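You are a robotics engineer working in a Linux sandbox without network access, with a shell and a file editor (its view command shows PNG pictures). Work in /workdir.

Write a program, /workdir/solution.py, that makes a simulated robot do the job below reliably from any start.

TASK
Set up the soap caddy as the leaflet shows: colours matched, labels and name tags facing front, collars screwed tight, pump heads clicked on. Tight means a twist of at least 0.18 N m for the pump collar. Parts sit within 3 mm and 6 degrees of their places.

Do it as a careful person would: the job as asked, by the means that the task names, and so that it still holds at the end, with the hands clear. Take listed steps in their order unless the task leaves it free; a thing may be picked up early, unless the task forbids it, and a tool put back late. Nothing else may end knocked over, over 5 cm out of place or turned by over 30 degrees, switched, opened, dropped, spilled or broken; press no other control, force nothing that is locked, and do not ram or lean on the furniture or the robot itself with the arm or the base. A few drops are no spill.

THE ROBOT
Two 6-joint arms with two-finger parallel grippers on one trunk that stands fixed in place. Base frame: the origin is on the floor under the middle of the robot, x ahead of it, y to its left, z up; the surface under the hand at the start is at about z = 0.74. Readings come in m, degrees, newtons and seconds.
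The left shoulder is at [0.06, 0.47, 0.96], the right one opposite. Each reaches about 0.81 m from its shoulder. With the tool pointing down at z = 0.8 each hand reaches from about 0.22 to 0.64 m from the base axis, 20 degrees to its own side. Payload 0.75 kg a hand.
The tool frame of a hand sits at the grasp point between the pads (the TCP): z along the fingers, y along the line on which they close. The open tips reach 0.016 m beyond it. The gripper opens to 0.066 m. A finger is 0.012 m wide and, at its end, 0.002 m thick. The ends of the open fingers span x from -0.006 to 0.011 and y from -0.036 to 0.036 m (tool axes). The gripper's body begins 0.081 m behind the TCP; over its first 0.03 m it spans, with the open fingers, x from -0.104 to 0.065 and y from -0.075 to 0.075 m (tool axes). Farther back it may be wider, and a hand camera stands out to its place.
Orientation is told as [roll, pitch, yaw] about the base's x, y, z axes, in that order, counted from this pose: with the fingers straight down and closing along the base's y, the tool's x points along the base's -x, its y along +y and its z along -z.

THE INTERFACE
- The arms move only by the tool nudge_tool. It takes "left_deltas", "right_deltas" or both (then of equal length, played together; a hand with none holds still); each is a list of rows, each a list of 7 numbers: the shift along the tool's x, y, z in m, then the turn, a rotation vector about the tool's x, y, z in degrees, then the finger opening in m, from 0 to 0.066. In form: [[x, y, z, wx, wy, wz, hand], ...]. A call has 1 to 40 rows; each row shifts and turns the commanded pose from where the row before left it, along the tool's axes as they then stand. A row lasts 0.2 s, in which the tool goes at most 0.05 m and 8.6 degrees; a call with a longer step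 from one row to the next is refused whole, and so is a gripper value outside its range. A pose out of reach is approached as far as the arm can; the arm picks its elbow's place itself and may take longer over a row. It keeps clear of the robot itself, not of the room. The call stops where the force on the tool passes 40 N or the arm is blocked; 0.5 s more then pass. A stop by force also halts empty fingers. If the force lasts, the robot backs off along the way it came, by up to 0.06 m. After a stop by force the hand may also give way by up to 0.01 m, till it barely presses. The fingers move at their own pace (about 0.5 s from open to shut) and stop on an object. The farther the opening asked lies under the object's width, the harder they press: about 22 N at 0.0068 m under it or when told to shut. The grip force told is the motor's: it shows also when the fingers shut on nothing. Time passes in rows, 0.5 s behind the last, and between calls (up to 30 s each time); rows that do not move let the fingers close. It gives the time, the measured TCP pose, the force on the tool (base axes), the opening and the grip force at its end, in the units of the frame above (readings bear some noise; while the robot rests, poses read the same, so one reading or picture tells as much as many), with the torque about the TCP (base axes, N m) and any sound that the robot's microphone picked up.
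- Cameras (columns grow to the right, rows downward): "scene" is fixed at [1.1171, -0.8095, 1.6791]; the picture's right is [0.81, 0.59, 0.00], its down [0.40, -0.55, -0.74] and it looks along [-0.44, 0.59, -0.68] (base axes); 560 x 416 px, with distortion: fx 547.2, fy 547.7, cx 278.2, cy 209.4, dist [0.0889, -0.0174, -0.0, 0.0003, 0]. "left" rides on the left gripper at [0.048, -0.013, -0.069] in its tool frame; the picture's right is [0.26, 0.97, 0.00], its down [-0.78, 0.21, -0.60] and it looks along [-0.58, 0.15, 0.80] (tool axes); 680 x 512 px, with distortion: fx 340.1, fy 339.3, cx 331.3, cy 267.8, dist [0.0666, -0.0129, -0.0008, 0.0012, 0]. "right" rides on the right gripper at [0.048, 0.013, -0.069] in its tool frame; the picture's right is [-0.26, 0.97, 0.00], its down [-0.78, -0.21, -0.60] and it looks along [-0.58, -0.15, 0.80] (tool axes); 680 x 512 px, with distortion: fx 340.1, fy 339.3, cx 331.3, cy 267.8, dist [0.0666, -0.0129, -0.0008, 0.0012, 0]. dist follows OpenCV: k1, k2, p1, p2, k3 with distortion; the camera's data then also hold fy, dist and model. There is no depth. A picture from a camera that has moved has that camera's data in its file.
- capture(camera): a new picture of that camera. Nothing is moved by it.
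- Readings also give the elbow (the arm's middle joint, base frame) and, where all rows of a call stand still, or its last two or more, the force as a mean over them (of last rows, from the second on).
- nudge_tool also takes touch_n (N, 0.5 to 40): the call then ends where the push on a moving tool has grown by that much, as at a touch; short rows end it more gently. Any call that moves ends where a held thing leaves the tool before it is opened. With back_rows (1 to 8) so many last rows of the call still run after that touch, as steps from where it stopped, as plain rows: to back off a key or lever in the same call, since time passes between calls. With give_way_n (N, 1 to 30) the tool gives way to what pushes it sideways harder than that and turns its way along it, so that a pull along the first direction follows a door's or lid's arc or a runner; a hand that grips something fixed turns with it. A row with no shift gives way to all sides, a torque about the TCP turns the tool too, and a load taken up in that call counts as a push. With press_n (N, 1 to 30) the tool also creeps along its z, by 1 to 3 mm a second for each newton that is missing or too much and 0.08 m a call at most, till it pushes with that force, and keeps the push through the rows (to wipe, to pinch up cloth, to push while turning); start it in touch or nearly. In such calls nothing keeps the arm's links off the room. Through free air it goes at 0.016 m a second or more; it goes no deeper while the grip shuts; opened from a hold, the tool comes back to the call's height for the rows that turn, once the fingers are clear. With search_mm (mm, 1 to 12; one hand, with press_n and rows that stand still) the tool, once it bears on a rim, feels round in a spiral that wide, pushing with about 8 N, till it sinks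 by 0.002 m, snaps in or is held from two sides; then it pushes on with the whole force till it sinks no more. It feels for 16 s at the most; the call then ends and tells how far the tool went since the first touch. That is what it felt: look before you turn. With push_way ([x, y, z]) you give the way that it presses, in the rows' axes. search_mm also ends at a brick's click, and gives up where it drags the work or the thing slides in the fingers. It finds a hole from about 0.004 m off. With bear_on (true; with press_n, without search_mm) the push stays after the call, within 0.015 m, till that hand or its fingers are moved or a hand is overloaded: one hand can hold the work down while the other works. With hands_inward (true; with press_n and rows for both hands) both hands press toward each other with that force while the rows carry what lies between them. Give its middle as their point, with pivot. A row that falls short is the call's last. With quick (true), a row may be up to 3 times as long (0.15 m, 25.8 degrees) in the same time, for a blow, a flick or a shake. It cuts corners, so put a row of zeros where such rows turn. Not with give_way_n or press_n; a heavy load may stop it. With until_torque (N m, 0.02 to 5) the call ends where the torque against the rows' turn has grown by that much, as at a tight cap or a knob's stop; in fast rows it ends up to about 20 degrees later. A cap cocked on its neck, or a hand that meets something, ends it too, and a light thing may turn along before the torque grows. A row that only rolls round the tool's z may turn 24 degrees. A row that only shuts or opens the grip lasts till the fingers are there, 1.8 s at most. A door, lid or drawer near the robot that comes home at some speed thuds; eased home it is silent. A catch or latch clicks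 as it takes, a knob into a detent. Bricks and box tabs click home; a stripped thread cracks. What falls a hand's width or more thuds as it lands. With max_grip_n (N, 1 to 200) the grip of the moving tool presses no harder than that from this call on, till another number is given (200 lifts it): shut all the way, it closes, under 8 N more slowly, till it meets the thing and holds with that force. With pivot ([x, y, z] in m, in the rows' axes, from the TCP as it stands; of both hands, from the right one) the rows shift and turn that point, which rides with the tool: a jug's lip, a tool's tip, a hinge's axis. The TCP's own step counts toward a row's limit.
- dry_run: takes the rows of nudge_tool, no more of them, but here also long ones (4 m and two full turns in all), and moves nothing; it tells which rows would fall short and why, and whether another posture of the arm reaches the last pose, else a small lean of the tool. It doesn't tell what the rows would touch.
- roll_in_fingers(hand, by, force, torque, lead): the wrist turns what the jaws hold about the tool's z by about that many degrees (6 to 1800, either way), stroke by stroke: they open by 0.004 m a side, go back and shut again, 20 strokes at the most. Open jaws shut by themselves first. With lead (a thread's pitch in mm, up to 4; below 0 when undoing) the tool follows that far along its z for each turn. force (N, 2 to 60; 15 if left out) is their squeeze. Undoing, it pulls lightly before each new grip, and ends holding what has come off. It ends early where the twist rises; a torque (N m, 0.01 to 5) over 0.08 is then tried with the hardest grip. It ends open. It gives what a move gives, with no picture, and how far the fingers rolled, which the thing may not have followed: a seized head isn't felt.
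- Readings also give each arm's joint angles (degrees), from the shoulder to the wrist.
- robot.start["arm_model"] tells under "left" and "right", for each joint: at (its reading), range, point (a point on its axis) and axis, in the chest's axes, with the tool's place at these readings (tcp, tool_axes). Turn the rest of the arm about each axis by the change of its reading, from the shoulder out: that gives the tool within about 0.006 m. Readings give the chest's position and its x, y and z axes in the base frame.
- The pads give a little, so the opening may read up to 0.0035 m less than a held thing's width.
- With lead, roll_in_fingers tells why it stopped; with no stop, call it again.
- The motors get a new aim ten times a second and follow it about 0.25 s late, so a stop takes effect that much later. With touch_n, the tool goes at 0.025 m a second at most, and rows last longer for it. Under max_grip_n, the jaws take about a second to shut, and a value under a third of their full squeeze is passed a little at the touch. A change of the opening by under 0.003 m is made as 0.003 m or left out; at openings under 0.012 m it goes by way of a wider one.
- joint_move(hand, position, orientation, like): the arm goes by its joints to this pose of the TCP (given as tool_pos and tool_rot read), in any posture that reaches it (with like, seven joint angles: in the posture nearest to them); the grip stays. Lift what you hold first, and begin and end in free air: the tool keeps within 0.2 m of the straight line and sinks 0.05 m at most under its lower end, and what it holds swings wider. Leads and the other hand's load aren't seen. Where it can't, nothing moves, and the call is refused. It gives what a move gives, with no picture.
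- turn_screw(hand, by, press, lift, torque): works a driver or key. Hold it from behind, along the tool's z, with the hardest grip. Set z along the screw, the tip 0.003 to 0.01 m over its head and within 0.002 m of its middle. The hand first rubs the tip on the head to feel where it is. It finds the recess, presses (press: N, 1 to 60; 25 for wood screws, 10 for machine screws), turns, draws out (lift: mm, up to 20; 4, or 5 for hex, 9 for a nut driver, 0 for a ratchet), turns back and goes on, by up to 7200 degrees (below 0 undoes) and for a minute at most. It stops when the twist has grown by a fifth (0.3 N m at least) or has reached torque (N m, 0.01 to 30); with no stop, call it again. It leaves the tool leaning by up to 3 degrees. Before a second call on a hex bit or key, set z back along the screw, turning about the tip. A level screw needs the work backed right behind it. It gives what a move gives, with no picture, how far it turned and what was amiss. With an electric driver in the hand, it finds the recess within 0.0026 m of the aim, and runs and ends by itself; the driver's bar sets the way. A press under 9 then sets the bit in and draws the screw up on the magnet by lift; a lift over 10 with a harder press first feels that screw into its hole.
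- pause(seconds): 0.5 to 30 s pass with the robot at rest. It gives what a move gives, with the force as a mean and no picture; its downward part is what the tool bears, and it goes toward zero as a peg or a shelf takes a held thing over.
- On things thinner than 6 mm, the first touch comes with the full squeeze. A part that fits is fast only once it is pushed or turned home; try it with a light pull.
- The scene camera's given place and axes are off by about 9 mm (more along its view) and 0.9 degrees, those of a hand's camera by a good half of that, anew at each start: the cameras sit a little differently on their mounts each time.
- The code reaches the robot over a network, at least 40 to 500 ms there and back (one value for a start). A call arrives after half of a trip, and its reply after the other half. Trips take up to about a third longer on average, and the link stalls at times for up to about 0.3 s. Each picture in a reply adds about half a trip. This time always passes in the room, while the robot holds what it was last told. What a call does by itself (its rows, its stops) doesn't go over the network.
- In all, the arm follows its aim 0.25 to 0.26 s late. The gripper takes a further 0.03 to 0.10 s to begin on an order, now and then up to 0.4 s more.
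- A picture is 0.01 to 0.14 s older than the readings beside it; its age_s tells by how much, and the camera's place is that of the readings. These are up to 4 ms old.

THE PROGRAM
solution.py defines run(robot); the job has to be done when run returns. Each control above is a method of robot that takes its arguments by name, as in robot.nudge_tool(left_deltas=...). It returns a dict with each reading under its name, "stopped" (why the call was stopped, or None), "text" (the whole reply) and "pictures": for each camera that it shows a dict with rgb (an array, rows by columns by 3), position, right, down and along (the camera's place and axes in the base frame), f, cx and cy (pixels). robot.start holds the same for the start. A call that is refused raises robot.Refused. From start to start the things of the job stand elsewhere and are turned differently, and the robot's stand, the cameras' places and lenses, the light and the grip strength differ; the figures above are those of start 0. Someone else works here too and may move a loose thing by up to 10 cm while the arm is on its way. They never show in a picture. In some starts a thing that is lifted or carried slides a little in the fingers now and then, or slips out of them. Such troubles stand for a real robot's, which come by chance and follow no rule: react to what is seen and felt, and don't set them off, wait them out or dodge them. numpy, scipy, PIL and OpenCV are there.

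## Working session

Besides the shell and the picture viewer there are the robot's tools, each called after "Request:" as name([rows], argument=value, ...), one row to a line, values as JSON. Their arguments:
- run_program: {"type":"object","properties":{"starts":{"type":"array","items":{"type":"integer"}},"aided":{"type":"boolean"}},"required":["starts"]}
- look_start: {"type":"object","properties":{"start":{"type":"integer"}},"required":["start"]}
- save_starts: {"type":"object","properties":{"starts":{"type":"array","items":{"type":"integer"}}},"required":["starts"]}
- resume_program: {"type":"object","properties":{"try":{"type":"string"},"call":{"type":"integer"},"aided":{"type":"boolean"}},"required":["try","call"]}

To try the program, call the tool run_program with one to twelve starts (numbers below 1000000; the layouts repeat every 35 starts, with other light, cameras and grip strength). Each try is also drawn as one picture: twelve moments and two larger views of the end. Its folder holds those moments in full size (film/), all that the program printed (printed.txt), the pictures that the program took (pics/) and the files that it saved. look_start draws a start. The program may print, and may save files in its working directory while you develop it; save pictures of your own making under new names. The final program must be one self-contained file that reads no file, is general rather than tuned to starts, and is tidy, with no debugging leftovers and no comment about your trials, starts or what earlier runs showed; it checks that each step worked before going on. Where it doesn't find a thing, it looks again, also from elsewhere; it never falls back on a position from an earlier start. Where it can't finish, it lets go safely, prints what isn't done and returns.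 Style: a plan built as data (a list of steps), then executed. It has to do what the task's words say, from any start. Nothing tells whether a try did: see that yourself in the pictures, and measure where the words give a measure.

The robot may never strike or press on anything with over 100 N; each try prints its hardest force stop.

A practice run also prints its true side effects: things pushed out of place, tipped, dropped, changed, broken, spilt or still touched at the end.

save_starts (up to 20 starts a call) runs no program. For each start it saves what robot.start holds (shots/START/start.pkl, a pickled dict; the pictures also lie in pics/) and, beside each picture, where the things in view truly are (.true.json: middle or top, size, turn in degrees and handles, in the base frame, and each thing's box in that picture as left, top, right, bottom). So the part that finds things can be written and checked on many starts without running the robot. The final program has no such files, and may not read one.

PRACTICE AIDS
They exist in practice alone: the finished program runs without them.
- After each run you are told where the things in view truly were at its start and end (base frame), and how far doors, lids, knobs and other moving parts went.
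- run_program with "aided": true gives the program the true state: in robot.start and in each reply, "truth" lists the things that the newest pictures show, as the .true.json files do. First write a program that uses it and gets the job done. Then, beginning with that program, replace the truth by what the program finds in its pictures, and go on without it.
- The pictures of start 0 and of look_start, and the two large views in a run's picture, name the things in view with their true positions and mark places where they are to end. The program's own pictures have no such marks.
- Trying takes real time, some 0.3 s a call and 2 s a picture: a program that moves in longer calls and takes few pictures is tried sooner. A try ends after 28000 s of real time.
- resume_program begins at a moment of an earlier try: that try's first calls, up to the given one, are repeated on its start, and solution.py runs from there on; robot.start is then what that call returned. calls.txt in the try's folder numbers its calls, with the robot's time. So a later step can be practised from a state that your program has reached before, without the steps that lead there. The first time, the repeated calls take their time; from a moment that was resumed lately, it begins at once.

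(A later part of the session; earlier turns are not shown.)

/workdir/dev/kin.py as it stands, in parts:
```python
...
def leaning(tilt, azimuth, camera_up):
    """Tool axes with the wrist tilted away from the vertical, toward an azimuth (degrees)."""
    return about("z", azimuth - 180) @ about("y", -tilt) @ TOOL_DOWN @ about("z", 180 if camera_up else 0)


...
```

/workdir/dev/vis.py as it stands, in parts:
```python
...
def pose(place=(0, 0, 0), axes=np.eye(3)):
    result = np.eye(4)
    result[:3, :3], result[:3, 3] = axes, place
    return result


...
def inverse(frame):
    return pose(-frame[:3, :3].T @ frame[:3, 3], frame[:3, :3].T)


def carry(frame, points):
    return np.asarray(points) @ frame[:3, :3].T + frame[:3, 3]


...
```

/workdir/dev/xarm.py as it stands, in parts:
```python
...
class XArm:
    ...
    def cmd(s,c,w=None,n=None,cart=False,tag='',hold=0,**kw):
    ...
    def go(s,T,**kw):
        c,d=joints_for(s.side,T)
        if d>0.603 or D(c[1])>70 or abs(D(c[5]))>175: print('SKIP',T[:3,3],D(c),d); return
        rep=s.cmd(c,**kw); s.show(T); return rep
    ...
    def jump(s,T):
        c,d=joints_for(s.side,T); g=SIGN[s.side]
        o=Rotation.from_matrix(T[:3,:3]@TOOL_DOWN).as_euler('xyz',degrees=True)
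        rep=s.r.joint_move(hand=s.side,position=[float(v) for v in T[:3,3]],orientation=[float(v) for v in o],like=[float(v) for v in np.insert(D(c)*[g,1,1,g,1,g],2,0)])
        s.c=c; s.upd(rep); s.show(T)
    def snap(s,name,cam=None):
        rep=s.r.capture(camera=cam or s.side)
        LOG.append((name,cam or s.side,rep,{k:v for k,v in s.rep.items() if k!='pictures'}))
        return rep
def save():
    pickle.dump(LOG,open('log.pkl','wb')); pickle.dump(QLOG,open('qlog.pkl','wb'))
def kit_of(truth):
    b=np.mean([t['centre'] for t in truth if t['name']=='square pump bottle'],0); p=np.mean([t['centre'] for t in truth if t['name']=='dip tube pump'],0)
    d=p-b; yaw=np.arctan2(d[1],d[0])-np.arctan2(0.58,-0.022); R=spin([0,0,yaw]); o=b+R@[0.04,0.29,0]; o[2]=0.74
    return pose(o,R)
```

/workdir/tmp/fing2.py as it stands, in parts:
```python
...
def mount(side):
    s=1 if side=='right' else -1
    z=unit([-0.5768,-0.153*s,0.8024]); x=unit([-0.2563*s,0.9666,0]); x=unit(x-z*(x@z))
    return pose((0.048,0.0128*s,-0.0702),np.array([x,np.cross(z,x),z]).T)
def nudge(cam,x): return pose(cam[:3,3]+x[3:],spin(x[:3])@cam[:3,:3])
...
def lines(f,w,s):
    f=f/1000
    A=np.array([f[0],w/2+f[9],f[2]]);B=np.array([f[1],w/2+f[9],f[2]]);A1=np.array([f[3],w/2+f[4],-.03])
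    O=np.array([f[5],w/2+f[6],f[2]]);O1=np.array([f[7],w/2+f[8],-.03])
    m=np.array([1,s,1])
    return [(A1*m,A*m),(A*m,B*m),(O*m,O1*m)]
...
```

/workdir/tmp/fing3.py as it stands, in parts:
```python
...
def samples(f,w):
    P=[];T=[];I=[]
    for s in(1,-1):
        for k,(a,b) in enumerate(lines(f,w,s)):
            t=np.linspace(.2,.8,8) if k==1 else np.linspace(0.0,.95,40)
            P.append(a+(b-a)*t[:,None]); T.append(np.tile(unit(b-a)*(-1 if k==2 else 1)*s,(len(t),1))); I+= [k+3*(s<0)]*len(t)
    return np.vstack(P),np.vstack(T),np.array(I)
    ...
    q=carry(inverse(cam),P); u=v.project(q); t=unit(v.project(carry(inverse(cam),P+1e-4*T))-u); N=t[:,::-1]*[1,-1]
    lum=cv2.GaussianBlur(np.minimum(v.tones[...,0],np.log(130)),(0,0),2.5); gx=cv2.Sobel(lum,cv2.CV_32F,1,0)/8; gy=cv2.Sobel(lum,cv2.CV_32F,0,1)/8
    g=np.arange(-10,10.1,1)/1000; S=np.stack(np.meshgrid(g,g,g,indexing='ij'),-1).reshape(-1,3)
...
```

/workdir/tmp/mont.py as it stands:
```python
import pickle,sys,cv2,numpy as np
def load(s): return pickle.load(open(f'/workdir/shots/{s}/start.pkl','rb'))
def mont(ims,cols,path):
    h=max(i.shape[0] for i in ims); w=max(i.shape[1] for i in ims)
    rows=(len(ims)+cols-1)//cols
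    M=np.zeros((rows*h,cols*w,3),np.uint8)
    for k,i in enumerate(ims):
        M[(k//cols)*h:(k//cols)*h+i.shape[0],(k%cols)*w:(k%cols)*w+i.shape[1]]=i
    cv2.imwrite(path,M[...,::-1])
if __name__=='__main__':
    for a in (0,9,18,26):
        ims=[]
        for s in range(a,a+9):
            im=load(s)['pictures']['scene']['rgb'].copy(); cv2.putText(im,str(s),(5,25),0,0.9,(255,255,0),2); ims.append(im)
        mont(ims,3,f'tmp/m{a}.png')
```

View /workdir/tmp/a.png

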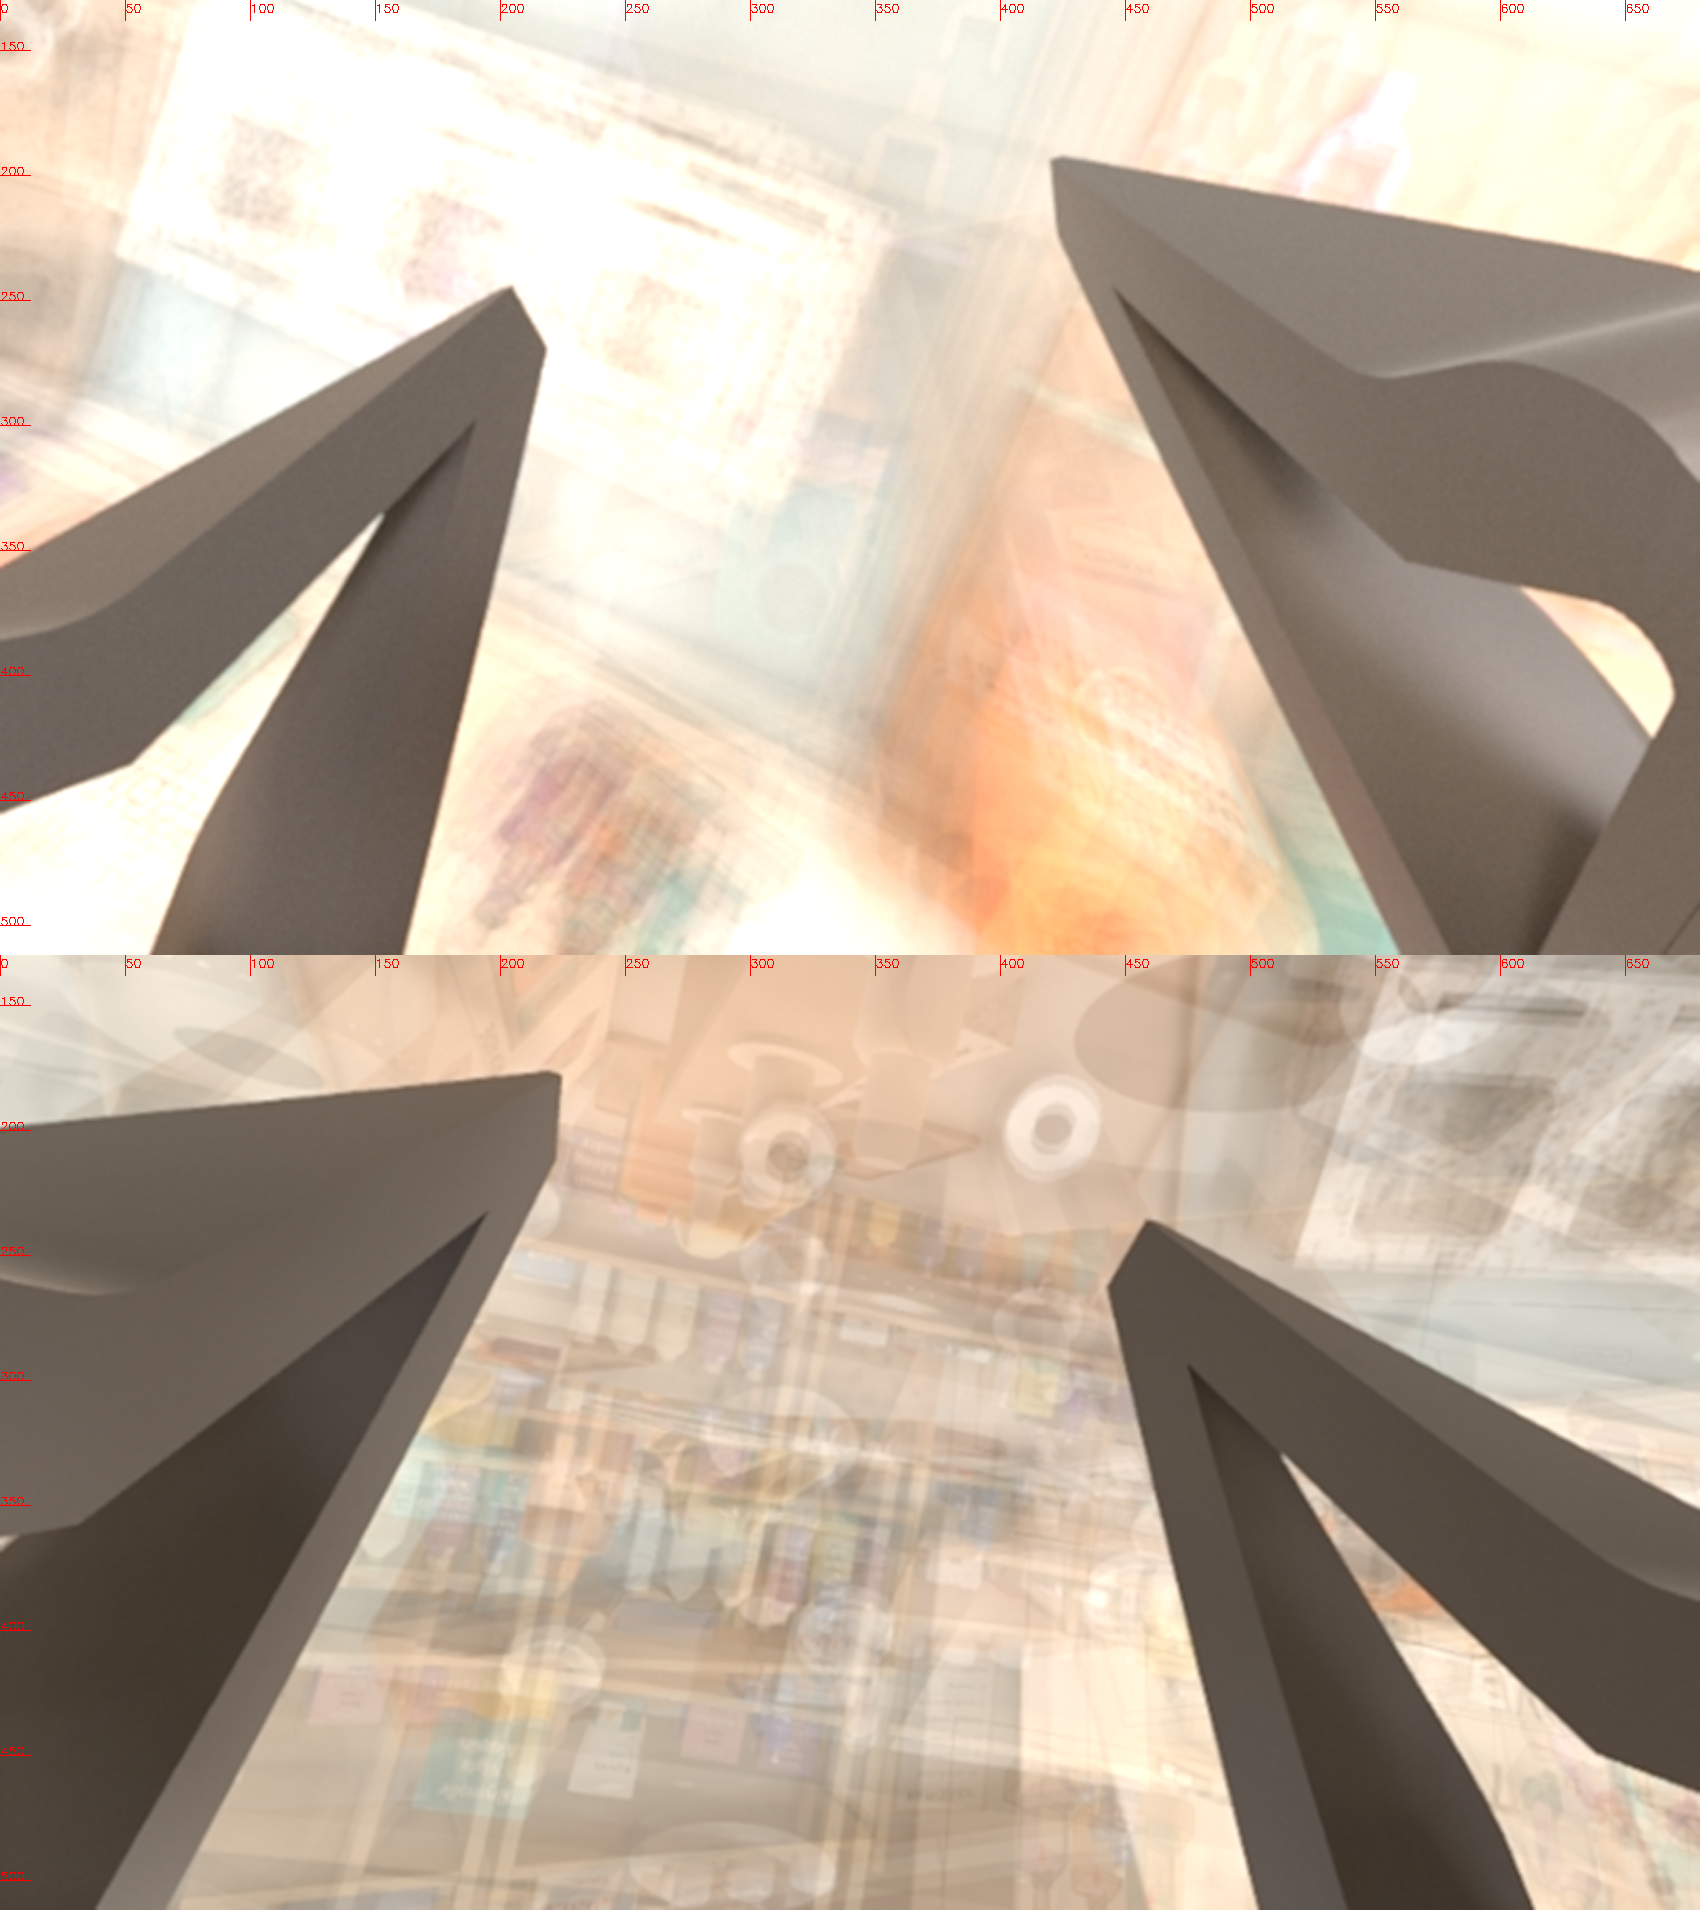

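```bash
cd /workdir; sed -i 's/np.log(130))/np.float32(np.log(130)))/' tmp/fing3.py; python tmp/fing3.py | awk 'NR%3==0'; cat > tmp/fing4.py <<'E'
from fing2 import *
from scipy.sparse import lil_matrix
O=pickle.load(open('tmp/fl.pkl','rb')); f=np.array(json.load(open('tmp/F.json')))
O=[o for o in O if (np.bincount(o[3],minlength=6)>0).all()]; print(len(O))
L0=np.array(lines(f,.0659,1)+lines(f,.0659,-1))*1000
def mk(g,sym):
    L=L0.copy(); g=g.reshape(-1,4)
    for l in range(6):
        a=g[l%3 if sym else l].reshape(2,2); s=1 if l<3 else -1
        if l%3==1: L[l,:,2]+=a[:,0]
        else: L[l,:,0]+=a[:,0]
        L[l,:,1]+=a[:,1]*s
    return L/1000
for sym in (1,0):
    n=12 if sym else 24
    def res(x):
        L=mk(x[:n],sym); r=[]
        for j,(s,side,R,I) in enumerate(O):
            c=x[n+6*j:n+6*j+6]/np.array([57.3]*3+[1000]*3); Q=carry(inverse(nudge(mount(side),c)),L); N=np.cross(Q[:,0],Q[:,1]); N/=np.hypot(N[:,0],N[:,1])[:,None]
            r.append(np.r_[(N[I]*R).sum(1)*340/0.6,x[n+6*j:n+6*j+6]/[.4,.4,.4,3,3,3]])
        return np.r_[np.concatenate(r),x[:n]/5]
    m=sum(len(o[2])+6 for o in O)+n; sp=lil_matrix((m,n+6*len(O))); sp[:,:n]=1; k=0
    for j,o in enumerate(O): sp[k:k+len(o[2])+6,n+6*j:n+6*j+6]=1; k+=len(o[2])+6
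    s=least_squares(res,np.zeros(n+6*len(O)),jac_sparsity=sp,loss='soft_l1',max_nfev=40,x_scale='jac')
    print(sym,'med',np.median(np.abs(s.fun))*.6,np.std(s.fun)*.6); print((mk(s.x[:n],sym)*1000).reshape(6,6).round(2)); C=s.x[n:].reshape(-1,6)
    for side in('left','right'):
        c=C[[o[1]==side for o in O]]; print(side,c.mean(0),c.std(0))
E
python tmp/fing4.py
```

```text
1 left [-2. -7. -5.] 5.09 [39  5  5 40  8  8]
2 right [ 1.  5. -4.] 5.15 [39  8  0 39  0  0]
4 left [ 0. -8. -9.] 4.62 [36  8  0 39  8  5]
5 right [-1. -5. -9.] 3.87 [37  0  0 37  0  0]
7 left [ 2.  2. -5.] 5.49 [37  7  0 40  8  0]
8 right [ 5. -6.  5.] 4.15 [ 0  8  0 40  8  5]
10 left [ 0. -5. -6.] 4.83 [34  8  0 35  8  0]
11 right [ 8.  8. -1.] 3.44 [40  7  0  9  5  0]
13 left [-4.  0. -7.] 5.32 [40  8  0 39  8  0]
14 right [-3. -4. -7.] 5.04 [38  8  9 29  8  0]
16 left [-2.  4.  4.] 6.06 [40  7  0 40  7  0]
17 right [ 5. -2. -9.] 5.13 [40  7  0 38  7  0]
19 left [ 5. -2.  1.] 5.43 [39  8  0 40  8  5]
20 right [-4.  4. -7.] 5.41 [39  8  0 38  8  0]
22 left [-5.  4. -2.] 5.04 [32  5  0 40  6  0]
23 right [ 9.  0. -1.] 5.91 [36  7  0 38  7  0]
25 left [1. 3. 1.] 5.05 [36  8  0 34  8  0]
26 right [0. 0. 0.] 5.71 [40  7  0 30  7  6]
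28 left [-4.  3. -4.] 5.6 [40  7  0 40  7  0]
29 right [  2.   5. -10.] 5.41 [36  7  0 39  6  0]
31 left [ -5.   7. -10.] 4.85 [38  7  0 39  0  0]
32 right [ 3. -3. -1.] 5.22 [40  7  0 27  7  0]
34 left [ 3.  2. -7.] 5.85 [39  7  0 40  8  0]
1
1 med 0.04805981422507655 0.25645397579250645
[[-15.49  35.64 -30.    -0.06  31.73  15.5 ]
 [ -4.1   32.69  13.53   5.7   33.86  16.79]
 [  8.45  35.    15.5   25.29  43.94 -30.  ]
 [-15.49 -35.64 -30.    -0.06 -31.73  15.5 ]
 [ -4.1  -32.69  13.53   5.7  -33.86  16.79]
 [  8.45 -35.    15.5   25.29 -43.94 -30.  ]]
left [ 0.1971 -0.0658 -0.9588 -5.0666  3.304  -0.7316] [0. 0. 0. 0. 0. 0.]
right [nan nan nan nan nan nan] [nan nan nan nan nan nan]
0 med 0.04368322670488146 0.19738023180830608
[[-13.89  31.64 -30.    -4.27  32.02  15.5 ]
 [ -4.1   33.01  15.17   5.7   32.61  15.35]
 [  5.21  33.78  15.5   25.38  43.81 -30.  ]
 [-12.3  -34.45 -30.    -3.78 -33.04  15.5 ]
 [ -4.1  -33.76  15.1    5.7  -33.86  15.07]
 [  6.72 -33.84  15.5   23.2  -44.2  -30.  ]]
left [-0.048  -0.0438 -0.0314 -7.4243  3.0776 -0.8689] [0. 0. 0. 0. 0. 0.]
right [nan nan nan nan nan nan] [nan nan nan nan nan nan]/workdir/tmp/fing4.py:27: RuntimeWarning: Mean of empty slice.
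  c=C[[o[1]==side for o in O]]; print(side,c.mean(0),c.std(0))
numpy/_core/_methods.py:136: RuntimeWarning: invalid value encountered in divide
  ret = um.true_divide(
numpy/_core/_methods.py:222: RuntimeWarning: Degrees of freedom <= 0 for slice
  ret = _var(a, axis=axis, dtype=dtype, out=out, ddof=ddof,
numpy/_core/_methods.py:180: RuntimeWarning: invalid value encountered in divide
  arrmean = um.true_divide(arrmean, div, out=arrmean,
numpy/_core/_methods.py:211: RuntimeWarning: invalid value encountered in divide
  ret = um.true_divide(
```

View /workdir/tmp/a.png

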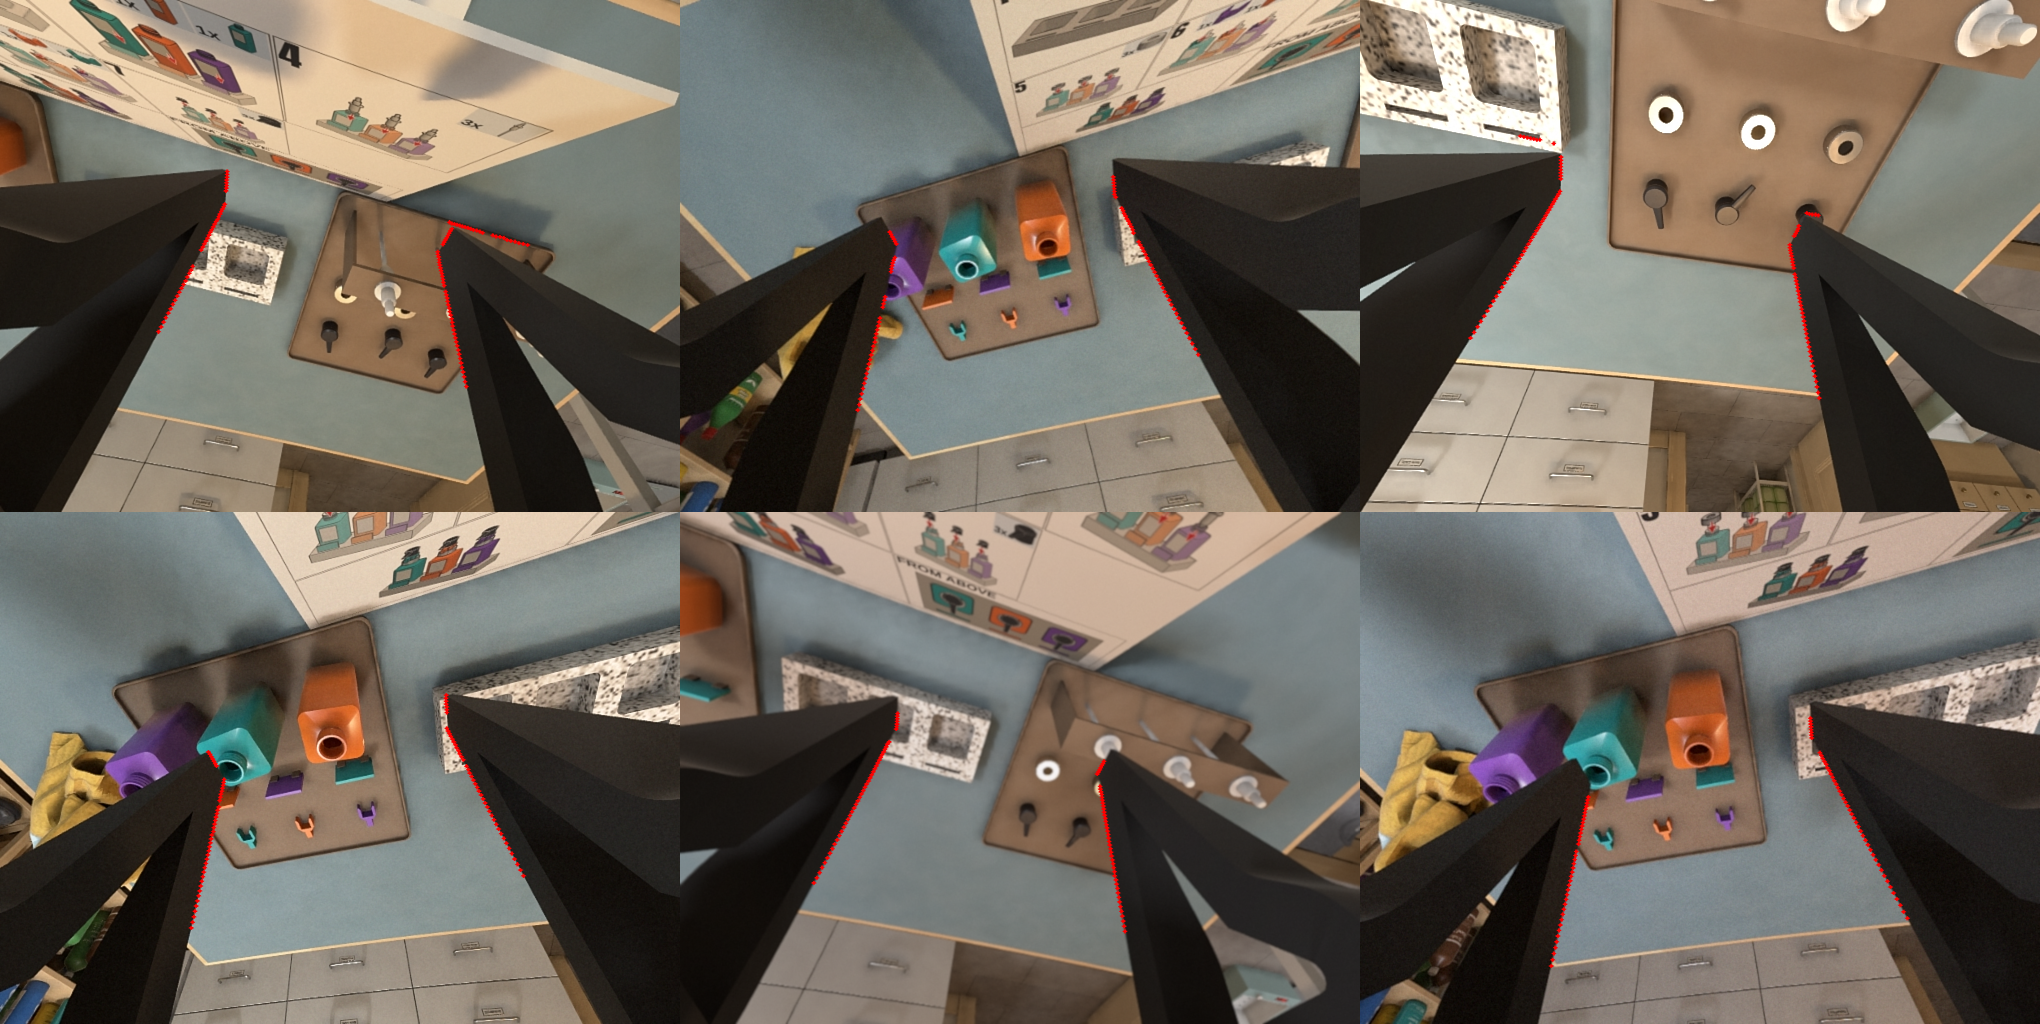

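```bash
cd /workdir; sed -i 's/\*(-1 if k==2 else 1)\*s/*s/; s/np.linspace(0.0,.95,40)/np.linspace(-0.6 if k==0 else 0.05,.95,50)/' tmp/fing3.py; python tmp/fing3.py | awk 'NR%5==0'; python tmp/fing4.py
```

```text
2 left [-3. -1.  6.] 11.25 [43  8 38 47  8 39]
4 right [  0.  -2. -10.] 9.41 [42  8 37 37  7 36]
7 left [ 2.  0. -4.] 10.53 [37  8 50 43  8 50]
9 right [-1. -5. -1.] 8.48 [47  6 50 30  8 27]
12 left [ 1.  3. -9.] 9.14 [34  8 39 39  8 47]
14 right [-2. -2. -8.] 8.04 [41  8 40 27  8 28]
17 left [-5.  5.  0.] 10.39 [37  8 49 41  8 50]
19 right [ -7.  -2. -10.] 7.06 [41  8 41 32  8 17]
22 left [-4.  1. -1.] 10.04 [30  8 43 44  8 50]
24 right [ 5. -3. -4.] 9.93 [44  8 48 36  8 41]
27 left [-3. -5.  1.] 11.7 [44  8 49 48  8 50]
29 right [  2.   3. -10.] 9.0 [36  8 36 34  8 31]
32 left [  3.  -6. -10.] 8.81 [35  8 35 43  8 36]
34 right [-1. -3. -2.] 9.79 [45  8 49 41  8 32]
65
1 med 0.12946687939187518 0.25504126952833744
[[-12.81  34.44 -30.     1.48  30.81  15.5 ]
 [ -4.1   31.26   8.88   5.7   31.43   9.18]
 [  7.29  31.03  15.5   17.98  46.91 -30.  ]
 [-12.81 -34.44 -30.     1.48 -30.81  15.5 ]
 [ -4.1  -31.26   8.88   5.7  -31.43   9.18]
 [  7.29 -31.03  15.5   17.98 -46.91 -30.  ]]
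left [ 0.1336 -0.277  -0.1198 -0.7792  1.8759 -1.2384] [0.2865 0.3905 0.357  3.5183 2.5372 4.0234]
right [-0.1739 -0.3957 -0.0315 -1.3797 -1.1656 -2.1229] [0.3085 0.4086 0.3833 2.9668 3.6524 4.4234]
0 med 0.19374420286995486 0.3959498352781159
[[-13.11  34.34 -30.    -0.18  31.36  15.5 ]
 [ -4.1   31.85  10.14   5.7   32.03  10.53]
 [  6.42  31.64  15.5   18.2   44.82 -30.  ]
 [-12.54 -34.52 -30.    -0.02 -31.54  15.5 ]
 [ -4.1  -31.94   9.66   5.7  -32.25  10.36]
 [  6.64 -31.15  15.5   18.37 -44.83 -30.  ]]
left [ 0.1713 -0.5415 -0.2975 -0.8819  1.422  -1.5668] [0.3563 0.5704 0.4511 3.2634 2.3138 4.0659]
right [-0.4844 -0.7086  0.0349 -1.2915 -1.5034 -2.6582] [0.3805 0.5612 0.3777 2.779  3.6738 4.4849]
```

```bash
cd /workdir; cat > tmp/fing4.py <<'E'
from fing2 import *
O=pickle.load(open('tmp/fl.pkl','rb')); 
O=[o for o in O if (np.bincount(o[3],minlength=6)>0).all()]; print(len(O))
# A(3) B(3) A1(x,y) O(x,y at B z) O1(x,y)
g0=np.array([-3,0,16, 7,0,16, -13,0, 7,2, 18,14.])
def mk(g,w=65.9):
    A=g[0:3];B=g[3:6];A1=np.r_[g[6:8],-30];O=np.r_[g[8:10],g[5]];O1=np.r_[g[10:12],-30]
    L=np.array([(A1,A),(A,B),(O,O1)])+[0,w/2,0]
    return np.vstack([L,L*[1,-1,1]])/1000
def r1(g,c,o):
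    s,side,R,I=o
    Q=carry(inverse(nudge(mount(side),c/np.array([57.3]*3+[1000]*3))),mk(g)); N=np.cross(Q[:,0],Q[:,1]); N/=np.hypot(N[:,0],N[:,1])[:,None]
    return (N[I]*R).sum(1)*340
g=g0.copy(); C=np.zeros((len(O),6)); n=12
gs=np.array([10,3,3,10,3,3,10,10,10,3,10,10.]); cs=np.array([.4,.4,.4,3.5,3.5,3.5])
for it in range(15):
    H=np.diag(np.r_[1/gs**2,np.tile(1/cs**2,len(O))]); b=-H@np.r_[g-g0,C.ravel()]; rr=[]
    for j,o in enumerate(O):
        r=r1(g,C[j],o); J=np.array([(r1(g+1e-3*e[:n],C[j]+1e-3*e[n:],o)-r)/1e-3 for e in np.eye(n+6)]).T
        w=1/(1+(r/(.5 if it>4 else 20))**2)/.8**2; idx=np.r_[np.arange(n),n+6*j+np.arange(6)]
        H[np.ix_(idx,idx)]+=J.T@(J*w[:,None]); b[idx]-=J.T@(w*r); rr.append(r)
    x=np.linalg.solve(H,b); g+=x[:n]; C+=x[n:].reshape(-1,6)
    print(np.median(np.abs(np.concatenate(rr))).round(3),g.round(2))
Cv=np.linalg.inv(H); print('sd',np.sqrt(np.diag(Cv))[:n+12].round(2))
for side in('left','right'):
    c=C[[o[1]==side for o in O]]; print(side,c.mean(0),c.std(0))
print(np.linalg.norm(C[:,3:],axis=1).round(1)); print(np.linalg.norm(C[:,:3],axis=1).round(2))
E
python tmp/fing4.py
```

```text
65
12.496 [ -3.06   1.03  16.77   7.     0.35  16.16 -18.68   4.8    7.15   4.42  16.98  21.99]
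0.761 [  1.66  -2.06  10.02   2.6   -1.49  10.47 -12.49   1.84  10.68  -0.01  19.07  16.88]
0.264 [  2.18  -2.42   9.    10.54   1.65  12.06 -11.41   1.24  10.62  -1.68  19.4   15.63]
0.086 [  1.86  -2.22   9.51  19.67   0.44  11.15 -11.89   1.49  10.7   -0.98  19.31  15.89]
0.085 [  1.48  -1.97  10.15  16.73  -2.48   9.89 -12.59   1.84  10.73   0.29  19.03  16.79]
0.084 [  1.69  -2.1    9.81   5.43  -1.66  10.14 -12.24   1.67  10.78  -0.06  19.13  16.55]
0.082 [  1.66  -2.09   9.8   13.24  -1.2   10.47 -12.28   1.68  10.67  -0.13  19.08  16.65]
0.081 [  1.54  -2.01  10.02  12.15  -2.05  10.02 -12.47   1.78  10.72   0.21  19.04  16.79]
0.077 [  1.64  -2.06   9.9    6.92  -1.96  10.02 -12.33   1.72  10.78   0.06  19.1   16.62]
0.077 [  1.62  -2.05   9.93   8.75  -1.97  10.03 -12.36   1.73  10.76   0.08  19.09  16.65]
0.074 [  1.63  -2.05   9.93   8.11  -2.    10.01 -12.36   1.73  10.77   0.09  19.09  16.65]
0.074 [  1.63  -2.06   9.93   7.88  -2.    10.   -12.36   1.73  10.78   0.08  19.09  16.64]
0.074 [  1.63  -2.06   9.93   7.88  -2.    10.   -12.36   1.73  10.78   0.08  19.09  16.64]
0.074 [  1.63  -2.06   9.93   7.88  -2.    10.   -12.36   1.73  10.78   0.08  19.09  16.64]
0.074 [  1.63  -2.06   9.93   7.88  -2.    10.   -12.36   1.73  10.78   0.08  19.09  16.64]
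sd [0.99 0.59 1.53 9.99 0.6  1.54 1.46 0.73 0.84 0.67 0.6  1.28 0.09 0.1  0.06 0.44 0.3  0.46 0.08 0.09 0.05 0.44 0.3  0.46]
left [-0.0285  0.0392 -0.0725  0.2948  1.8259  0.6781] [0.3096 0.2912 0.3276 3.7267 2.7769 3.98  ]
right [ 0.0536 -0.0385 -0.0366 -0.3667 -0.9971 -0.2185] [0.252  0.3022 0.3616 3.1269 3.8168 4.383 ]
[ 3.6  4.   5.9  9.9  4.5  5.7  8.   7.1  6.5  3.5  2.6  8.  10.6 13.2  6.7  4.   5.5  5.   8.   6.7 10.8  5.3  6.2  2.7  4.9  2.9  2.4  8.6  3.1  8.8  7.3  3.6  6.9  6.5  9.9  8.5  6.   9.4  3.8
  5.7  2.8  3.6  8.9  6.6  6.   5.   4.2  3.8  5.1  5.2  3.5  5.2  6.7  3.8  7.4  4.5 10.1 10.4 10.3  8.6  5.4  1.7  5.7  4.1  1.5]
[0.26 0.49 0.61 0.38 0.28 0.59 0.52 0.76 0.59 0.34 0.69 0.7  0.47 0.38 0.78 0.57 0.47 0.35 0.49 0.48 0.32 0.35 0.23 0.28 0.82 0.31 0.39 0.22 0.43 0.59 0.63 0.42 0.75 0.7  0.29 0.29 0.53 0.52 0.55
 0.5  0.86 0.29 0.56 0.66 0.34 0.28 0.17 0.65 0.65 0.51 0.31 0.44 0.37 1.05 0.2  0.36 0.8  0.19 0.78 1.12 0.59 0.14 0.22 0.89 0.58]
```

```bash
cd /workdir; sed -i 's/gs=np.array(\[10,3,3,10,3,3,10,10,10,3,10,10.\])/gs=np.array([10,.05,.3,.01,.05,.3,10,10,10,3,10,10.])/' tmp/fing4.py; python tmp/fing4.py | tail -8 | head -4
```

```text
0.074 [ -1.39  -0.02  15.78   7.     0.03  15.82 -17.36   4.29   8.36   2.31  17.9   21.22]
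sd [0.44 0.04 0.2  0.01 0.04 0.2  0.48 0.1  0.45 0.23 0.45 0.35 0.09 0.1  0.06 0.44 0.18 0.25 0.08 0.09 0.05 0.44 0.16 0.25]
left [-0.0117  0.0463 -0.0597  0.3491  1.1434  1.28  ] [0.3076 0.2926 0.3268 3.9675 2.9504 4.2408]
right [ 0.0357 -0.0324 -0.0499 -0.3541 -0.2625  0.3235] [0.2532 0.3033 0.3633 3.3305 4.0532 4.6706]
```

```bash
cd /workdir; cat > dev/e4.py <<'E'
def run(robot):
    K=kit_of(robot.start['truth']); o=K[:3,3]; print(o)
    R=XArm(robot,'right'); L=XArm(robot,'left')
    def v(A,name,p,t,az,top,j=False):
        T=pose(o+p,leaning(t,az,top))
        try:
            if j: A.jump(T)
            elif A.go(T) is None: return
        except robot.Refused as e: print('refused',name,e); return
        if name: A.snap(name)
    try:
      v(R,'',[0,-.29,.33],0,180,0,1); v(L,'',[0,.29,.33],0,180,0,1)
      for A,g in ((R,1),(L,-1)):
        n=A.side[0]
        def w(name,p,t,az,top): v(A,name and n+name,np.array(p)*[1,g,1],t,180+(az-180)*g,top)
        w('u0',[0.0,-.25,.27],0,180,0)
        for k,ww in enumerate((0.045,0.025,0.012,0.066)): A.cmd(A.c,w=ww,hold=3); A.snap(f'{n}w{k}')
        w('u1',[0.06,-.25,.22],0,220,0)
        w('u2',[0.06,-.25,.22],0,270,0)
        w('u3',[0.06,-.25,.22],0,315,0)
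        w('t0',[0.08,-.27,.22],20,180,1)
        w('t1',[0.10,-.29,.20],30,180,1)
        w('t2',[0.16,-.29,.12],10,180,1)
        w('t3',[0.14,-.29,.06],10,180,1)
        w('t4',[0.14,-.29,.035],0,180,1)
        w('t5',[0.14,-.29,.05],0,180,1)
        w('t6',[0.06,-.29,.08],0,180,1)
        w('t7',[0.06,-.29,.065],0,180,1)
        w('t8',[0.06,-.29,.18],0,180,1)
        w('t9',[-.03,-.29,.19],0,180,1)
        w('t10',[-.04,-.29,.165],30,180,1)
        w('t11',[-.04,-.22,.18],15,180,1)
        w('c0',[0.04,-.10,.22],35,180,1)
        w('c1',[0.05,-.07,.15],40,190,1)
        w('c2',[0.06,-.07,.08],40,190,1)
        w('c3',[0.06,-.07,.09],40,190,1)
        w('c4',[0.05,-.07,.08],40,190,1)
        w('c5',[0.05,-.06,.08],40,190,1)
        w('c6',[0.05,-.07,.08],40,190,1)
        w('c7',[0.03,-.06,.17],40,200,1)
        w('c8',[0.03,-.0,.17],45,205,1)
        w('c9',[0.0,-.07,.17],20,190,1)
        w('',[0.02,-.2,.27],15,180,1)
        w('',[0.02,-.2,.27],0,300,0)
        w('s0',[0.02,-.15,.22],10,250,0)
        w('s1',[0.02,-.10,.14],20,240,0)
        w('s2',[0.03,-.08,.08],30,230,0)
        w('',[0.02,-.12,.24],20,240,0)
        w('',[0.0,-.29,.33],0,180,0)
      v(L,'',[0.03,0.12,.33],20,140,0)
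      v(R,'gr1',[0.03,-.18,.33],45,250,0)
      v(L,'',[0.0,0.10,.33],10,90,0); R.snap('gr2')
      v(L,'',[0.0,0.12,.33],0,180,0); R.snap('gr3')
      v(L,'',[0.0,0.12,.33],0,250,0); R.snap('gr4'); R.snap('sc','scene')
      v(L,'',[0.0,.29,.33],0,180,0)
      # caddy push
      v(R,'',[0.10,-.10,.22],30,210,0)
      v(R,'',[0.11,-.075,.08],30,210,0); R.cmd(R.c,w=0.0,hold=2)
      v(R,'',[0.11,-.075,.035],30,210,0); R.snap('p0','scene')
      for x in (0.09,0.07,0.05,0.03,0.01,-0.01):
          rep=R.go(pose(o+[x,-.075,.035],leaning(30,210,0)),cart=True)
          if rep['stopped']: break
      R.snap('p1','scene')
      v(R,'',[0.11,-.075,.035],30,210,0); v(R,'',[0.11,-.075,.14],30,210,0)
      # leaflet touch
      v(R,'',[-0.08,-.08,.17],0,180,1); R.snap('p2','scene')
      for z in (-.10,-.115,-.13,-.145,-.16,-.175):
          rep=R.go(pose(o+[z,-.08,.16],leaning(0,180,1)),cart=True)
          if rep['stopped']: break
      R.snap('p3','scene')
      v(R,'',[-0.06,-.08,.19],0,180,1); R.snap('p4','scene')
    finally: save()
E
cat dev/vis.py dev/kin.py dev/xarm.py dev/e4.py > solution.py
```

```text
(no output)
```

Request:
run_program(starts=[7], aided=true)

```text
start 7: the program ran to its end; ended at 196 s after 175 calls; force stops 0; side effects: none; picture: runs/007_start7/film.png
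truly, at the start (base frame, m): square pump bottle middle [0.429, -0.317, 0.803], turned 98.0 degrees; name tag middle [0.524, -0.232, 0.762], turned 90.0 degrees; dip tube pump middle [0.41, 0.191, 0.819], turned 90.0 degrees; lock clip middle [0.605, -0.403, 0.75], turned 90.0 degrees; square pump bottle middle [0.429, -0.232, 0.803], turned 84.0 degrees; name tag middle [0.523, -0.402, 0.762], turned 90.0 degrees; dip tube pump middle [0.41, 0.263, 0.819], turned 90.0 degrees; lock clip middle [0.606, -0.318, 0.75], turned 90.0 degrees; square pump bottle middle [0.428, -0.402, 0.803], turned 94.0 degrees; name tag middle [0.524, -0.317, 0.762], turned 90.0 degrees; dip tube pump middle [0.411, 0.335, 0.819], turned 90.0 degrees; lock clip middle [0.606, -0.233, 0.75], turned 90.0 degrees; pump collar middle [0.507, 0.178, 0.752], turned 90.0 degrees; press-on pump head middle [0.6, 0.181, 0.754], turned 105.0 degrees; pump collar middle [0.507, 0.263, 0.752], turned 90.0 degrees; press-on pump head middle [0.601, 0.26, 0.754], turned 80.0 degrees
truly, at the end (base frame, m): square pump bottle middle [0.429, -0.317, 0.803], turned 98.0 degrees; name tag middle [0.524, -0.232, 0.762], turned 90.0 degrees; dip tube pump middle [0.41, 0.191, 0.819], turned 90.0 degrees; lock clip middle [0.605, -0.403, 0.75], turned 90.0 degrees; square pump bottle middle [0.429, -0.232, 0.803], turned 84.0 degrees; name tag middle [0.523, -0.402, 0.762], turned 90.0 degrees; dip tube pump middle [0.41, 0.263, 0.819], turned 90.0 degrees; lock clip middle [0.606, -0.318, 0.75], turned 90.0 degrees; square pump bottle middle [0.428, -0.402, 0.803], turned 94.0 degrees; name tag middle [0.524, -0.317, 0.762], turned 90.0 degrees; dip tube pump middle [0.411, 0.335, 0.819], turned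 90.0 degrees; lock clip middle [0.606, -0.233, 0.75], turned 90.0 degrees; pump collar middle [0.507, 0.178, 0.752], turned 90.0 degrees; press-on pump head middle [0.6, 0.181, 0.754], turned 105.0 degrees; pump collar middle [0.507, 0.263, 0.752], turned 90.0 degrees; press-on pump head middle [0.601, 0.26, 0.754], turned 80.0 degrees
  0.67 -0.33  0.26 -0.25 -0.32] q [ 38.  45.  83. -13.  23.  21.] w 0.0 20.4 174.8
right [ 0.5005 -0.1023  0.775 ] err [ 18.  -20.1  -3.1] [ 0.2 -0.1 -2.6] F [11.8, 3.0, 4.2] dq [-2.76  0.57 -0.33  0.2  -0.48 -0.24] q [ 39.  43.  87. -16.  21.  26.] w 0.0 20.3 175.7
right [ 0.4805 -0.1023  0.775 ] err [ 19.7 -19.9  -2.1] [ 0.2 -0.1 -2.8] F [11.0, 2.5, 4.8] dq [-2.9   0.56 -0.54  0.06 -0.25 -0.06] q [ 41.  41.  92. -21.  19.  31.] w 0.0 20.0 176.7
right [ 0.4605 -0.1023  0.775 ] err [ 18.6 -17.8  -0.9] [-0.1 -0.2 -2.3] F [9.3, 1.1, 5.7] dq [-2.72  0.39 -0.49 -0.   -0.08 -0.49] q [ 43.  39.  96. -25.  18.  37.] w 0.0 20.2 177.9
right [ 0.5805 -0.1023  0.775 ] err [-5.  -4.1 -9.6] [-0.8  0.9 -0.1] F [-5.0, -3.6, 1.3] dq [-0.    0.3   1.06 -0.21 -0.14  0.23] q [36. 53. 67. -6. 31. 11.] w 0.0 19.8 180.2
right [ 0.5805 -0.1023  0.88  ] err [ -5.7  -4.2 -29.1] [-1.8  2.4  0. ] F [0.1, 0.7, -2.0] dq [ 0.01  2.2   0.7  -0.03  0.08  0.  ] q [36. 46. 63. -4. 44.  9.] w 0.0 20.3 181.6
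right [ 0.3905 -0.1073  0.91  ] err [  0.2  -3.5 -17.3] [-1.4  1.1 -0.2] F [3.6, 4.2, -1.3] dq [-0.25  1.78  0.41 -0.11 -0.42 -0.05] q [  47.   32.   76.   -0.   74. -132.] w 0.0 19.7 187.1
right [ 0.3705 -0.1073  0.9   ] err [ -2.1  -3.4 -15.6] [-1.7  1.4  0.4] F [3.5, 5.2, -1.3] dq [-0.04  1.73  0.26 -0.07  0.16 -0.39] q [  49.   30.   81.   -0.   71. -131.] w 0.0 20.3 188.5
right [ 0.3555 -0.1073  0.9   ] err [ -1.6  -4.4 -15.3] [-1.6  1.3  0.4] F [3.5, 4.4, -0.9] dq [-0.17  1.59  0.5  -0.06 -0.04 -0.5 ] q [  51.   28.   84.   -0.   70. -130.] w 0.0 19.9 189.5
right [ 0.3405 -0.1073  0.9   ] err [ -0.6  -5.4 -15. ] [-1.6  1.2  0.1] F [4.4, 5.4, 0.8] dq [-0.35  1.51  0.63 -0.03 -0.17 -0.47] q [  52.   26.   87.   -0.   69. -128.] w 0.0 20.0 190.5
right [ 0.3255 -0.1073  0.9   ] err [  0.5  -4.9 -13.9] [-1.5  1.1  0.2] F [4.1, 3.5, 0.6] dq [-0.4   1.57  0.35 -0.06 -0.04 -0.6 ] q [  53.   24.   90.   -0.   68. -127.] w 0.0 20.2 191.4
right [ 0.3105 -0.1073  0.9   ] err [  5.5  -6.9 -12. ] [-1.3  0.8 -1. ] F [6.6, 4.9, 0.9] dq [-1.08  1.43  0.22 -0.07 -0.11 -0.02] q [  54.   23.   92.   -0.   67. -125.] w 0.0 19.6 192.4
right [ 0.2955 -0.1073  0.9   ] err [ 5.5 -5.6 -8.6] [-0.9  0.6 -1. ] F [5.7, 4.7, 4.6] dq [-1.02  1.08  0.09 -0.   -0.04 -0.02] q [  56.   21.   94.   -0.   66. -123.] w 0.0 20.5 193.4
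right [ 0.4105 -0.1073  0.93  ] err [-4.6 -4.5 -8.2] [-0.6  0.6 -0.1] F [-3.7, -4.2, -0.5] dq [ 0.01 -0.37  2.23  0.02 -0.98  0.06] q [  46.   31.   71.    0.   79. -134.] w 0.0 20.1 195.5
```

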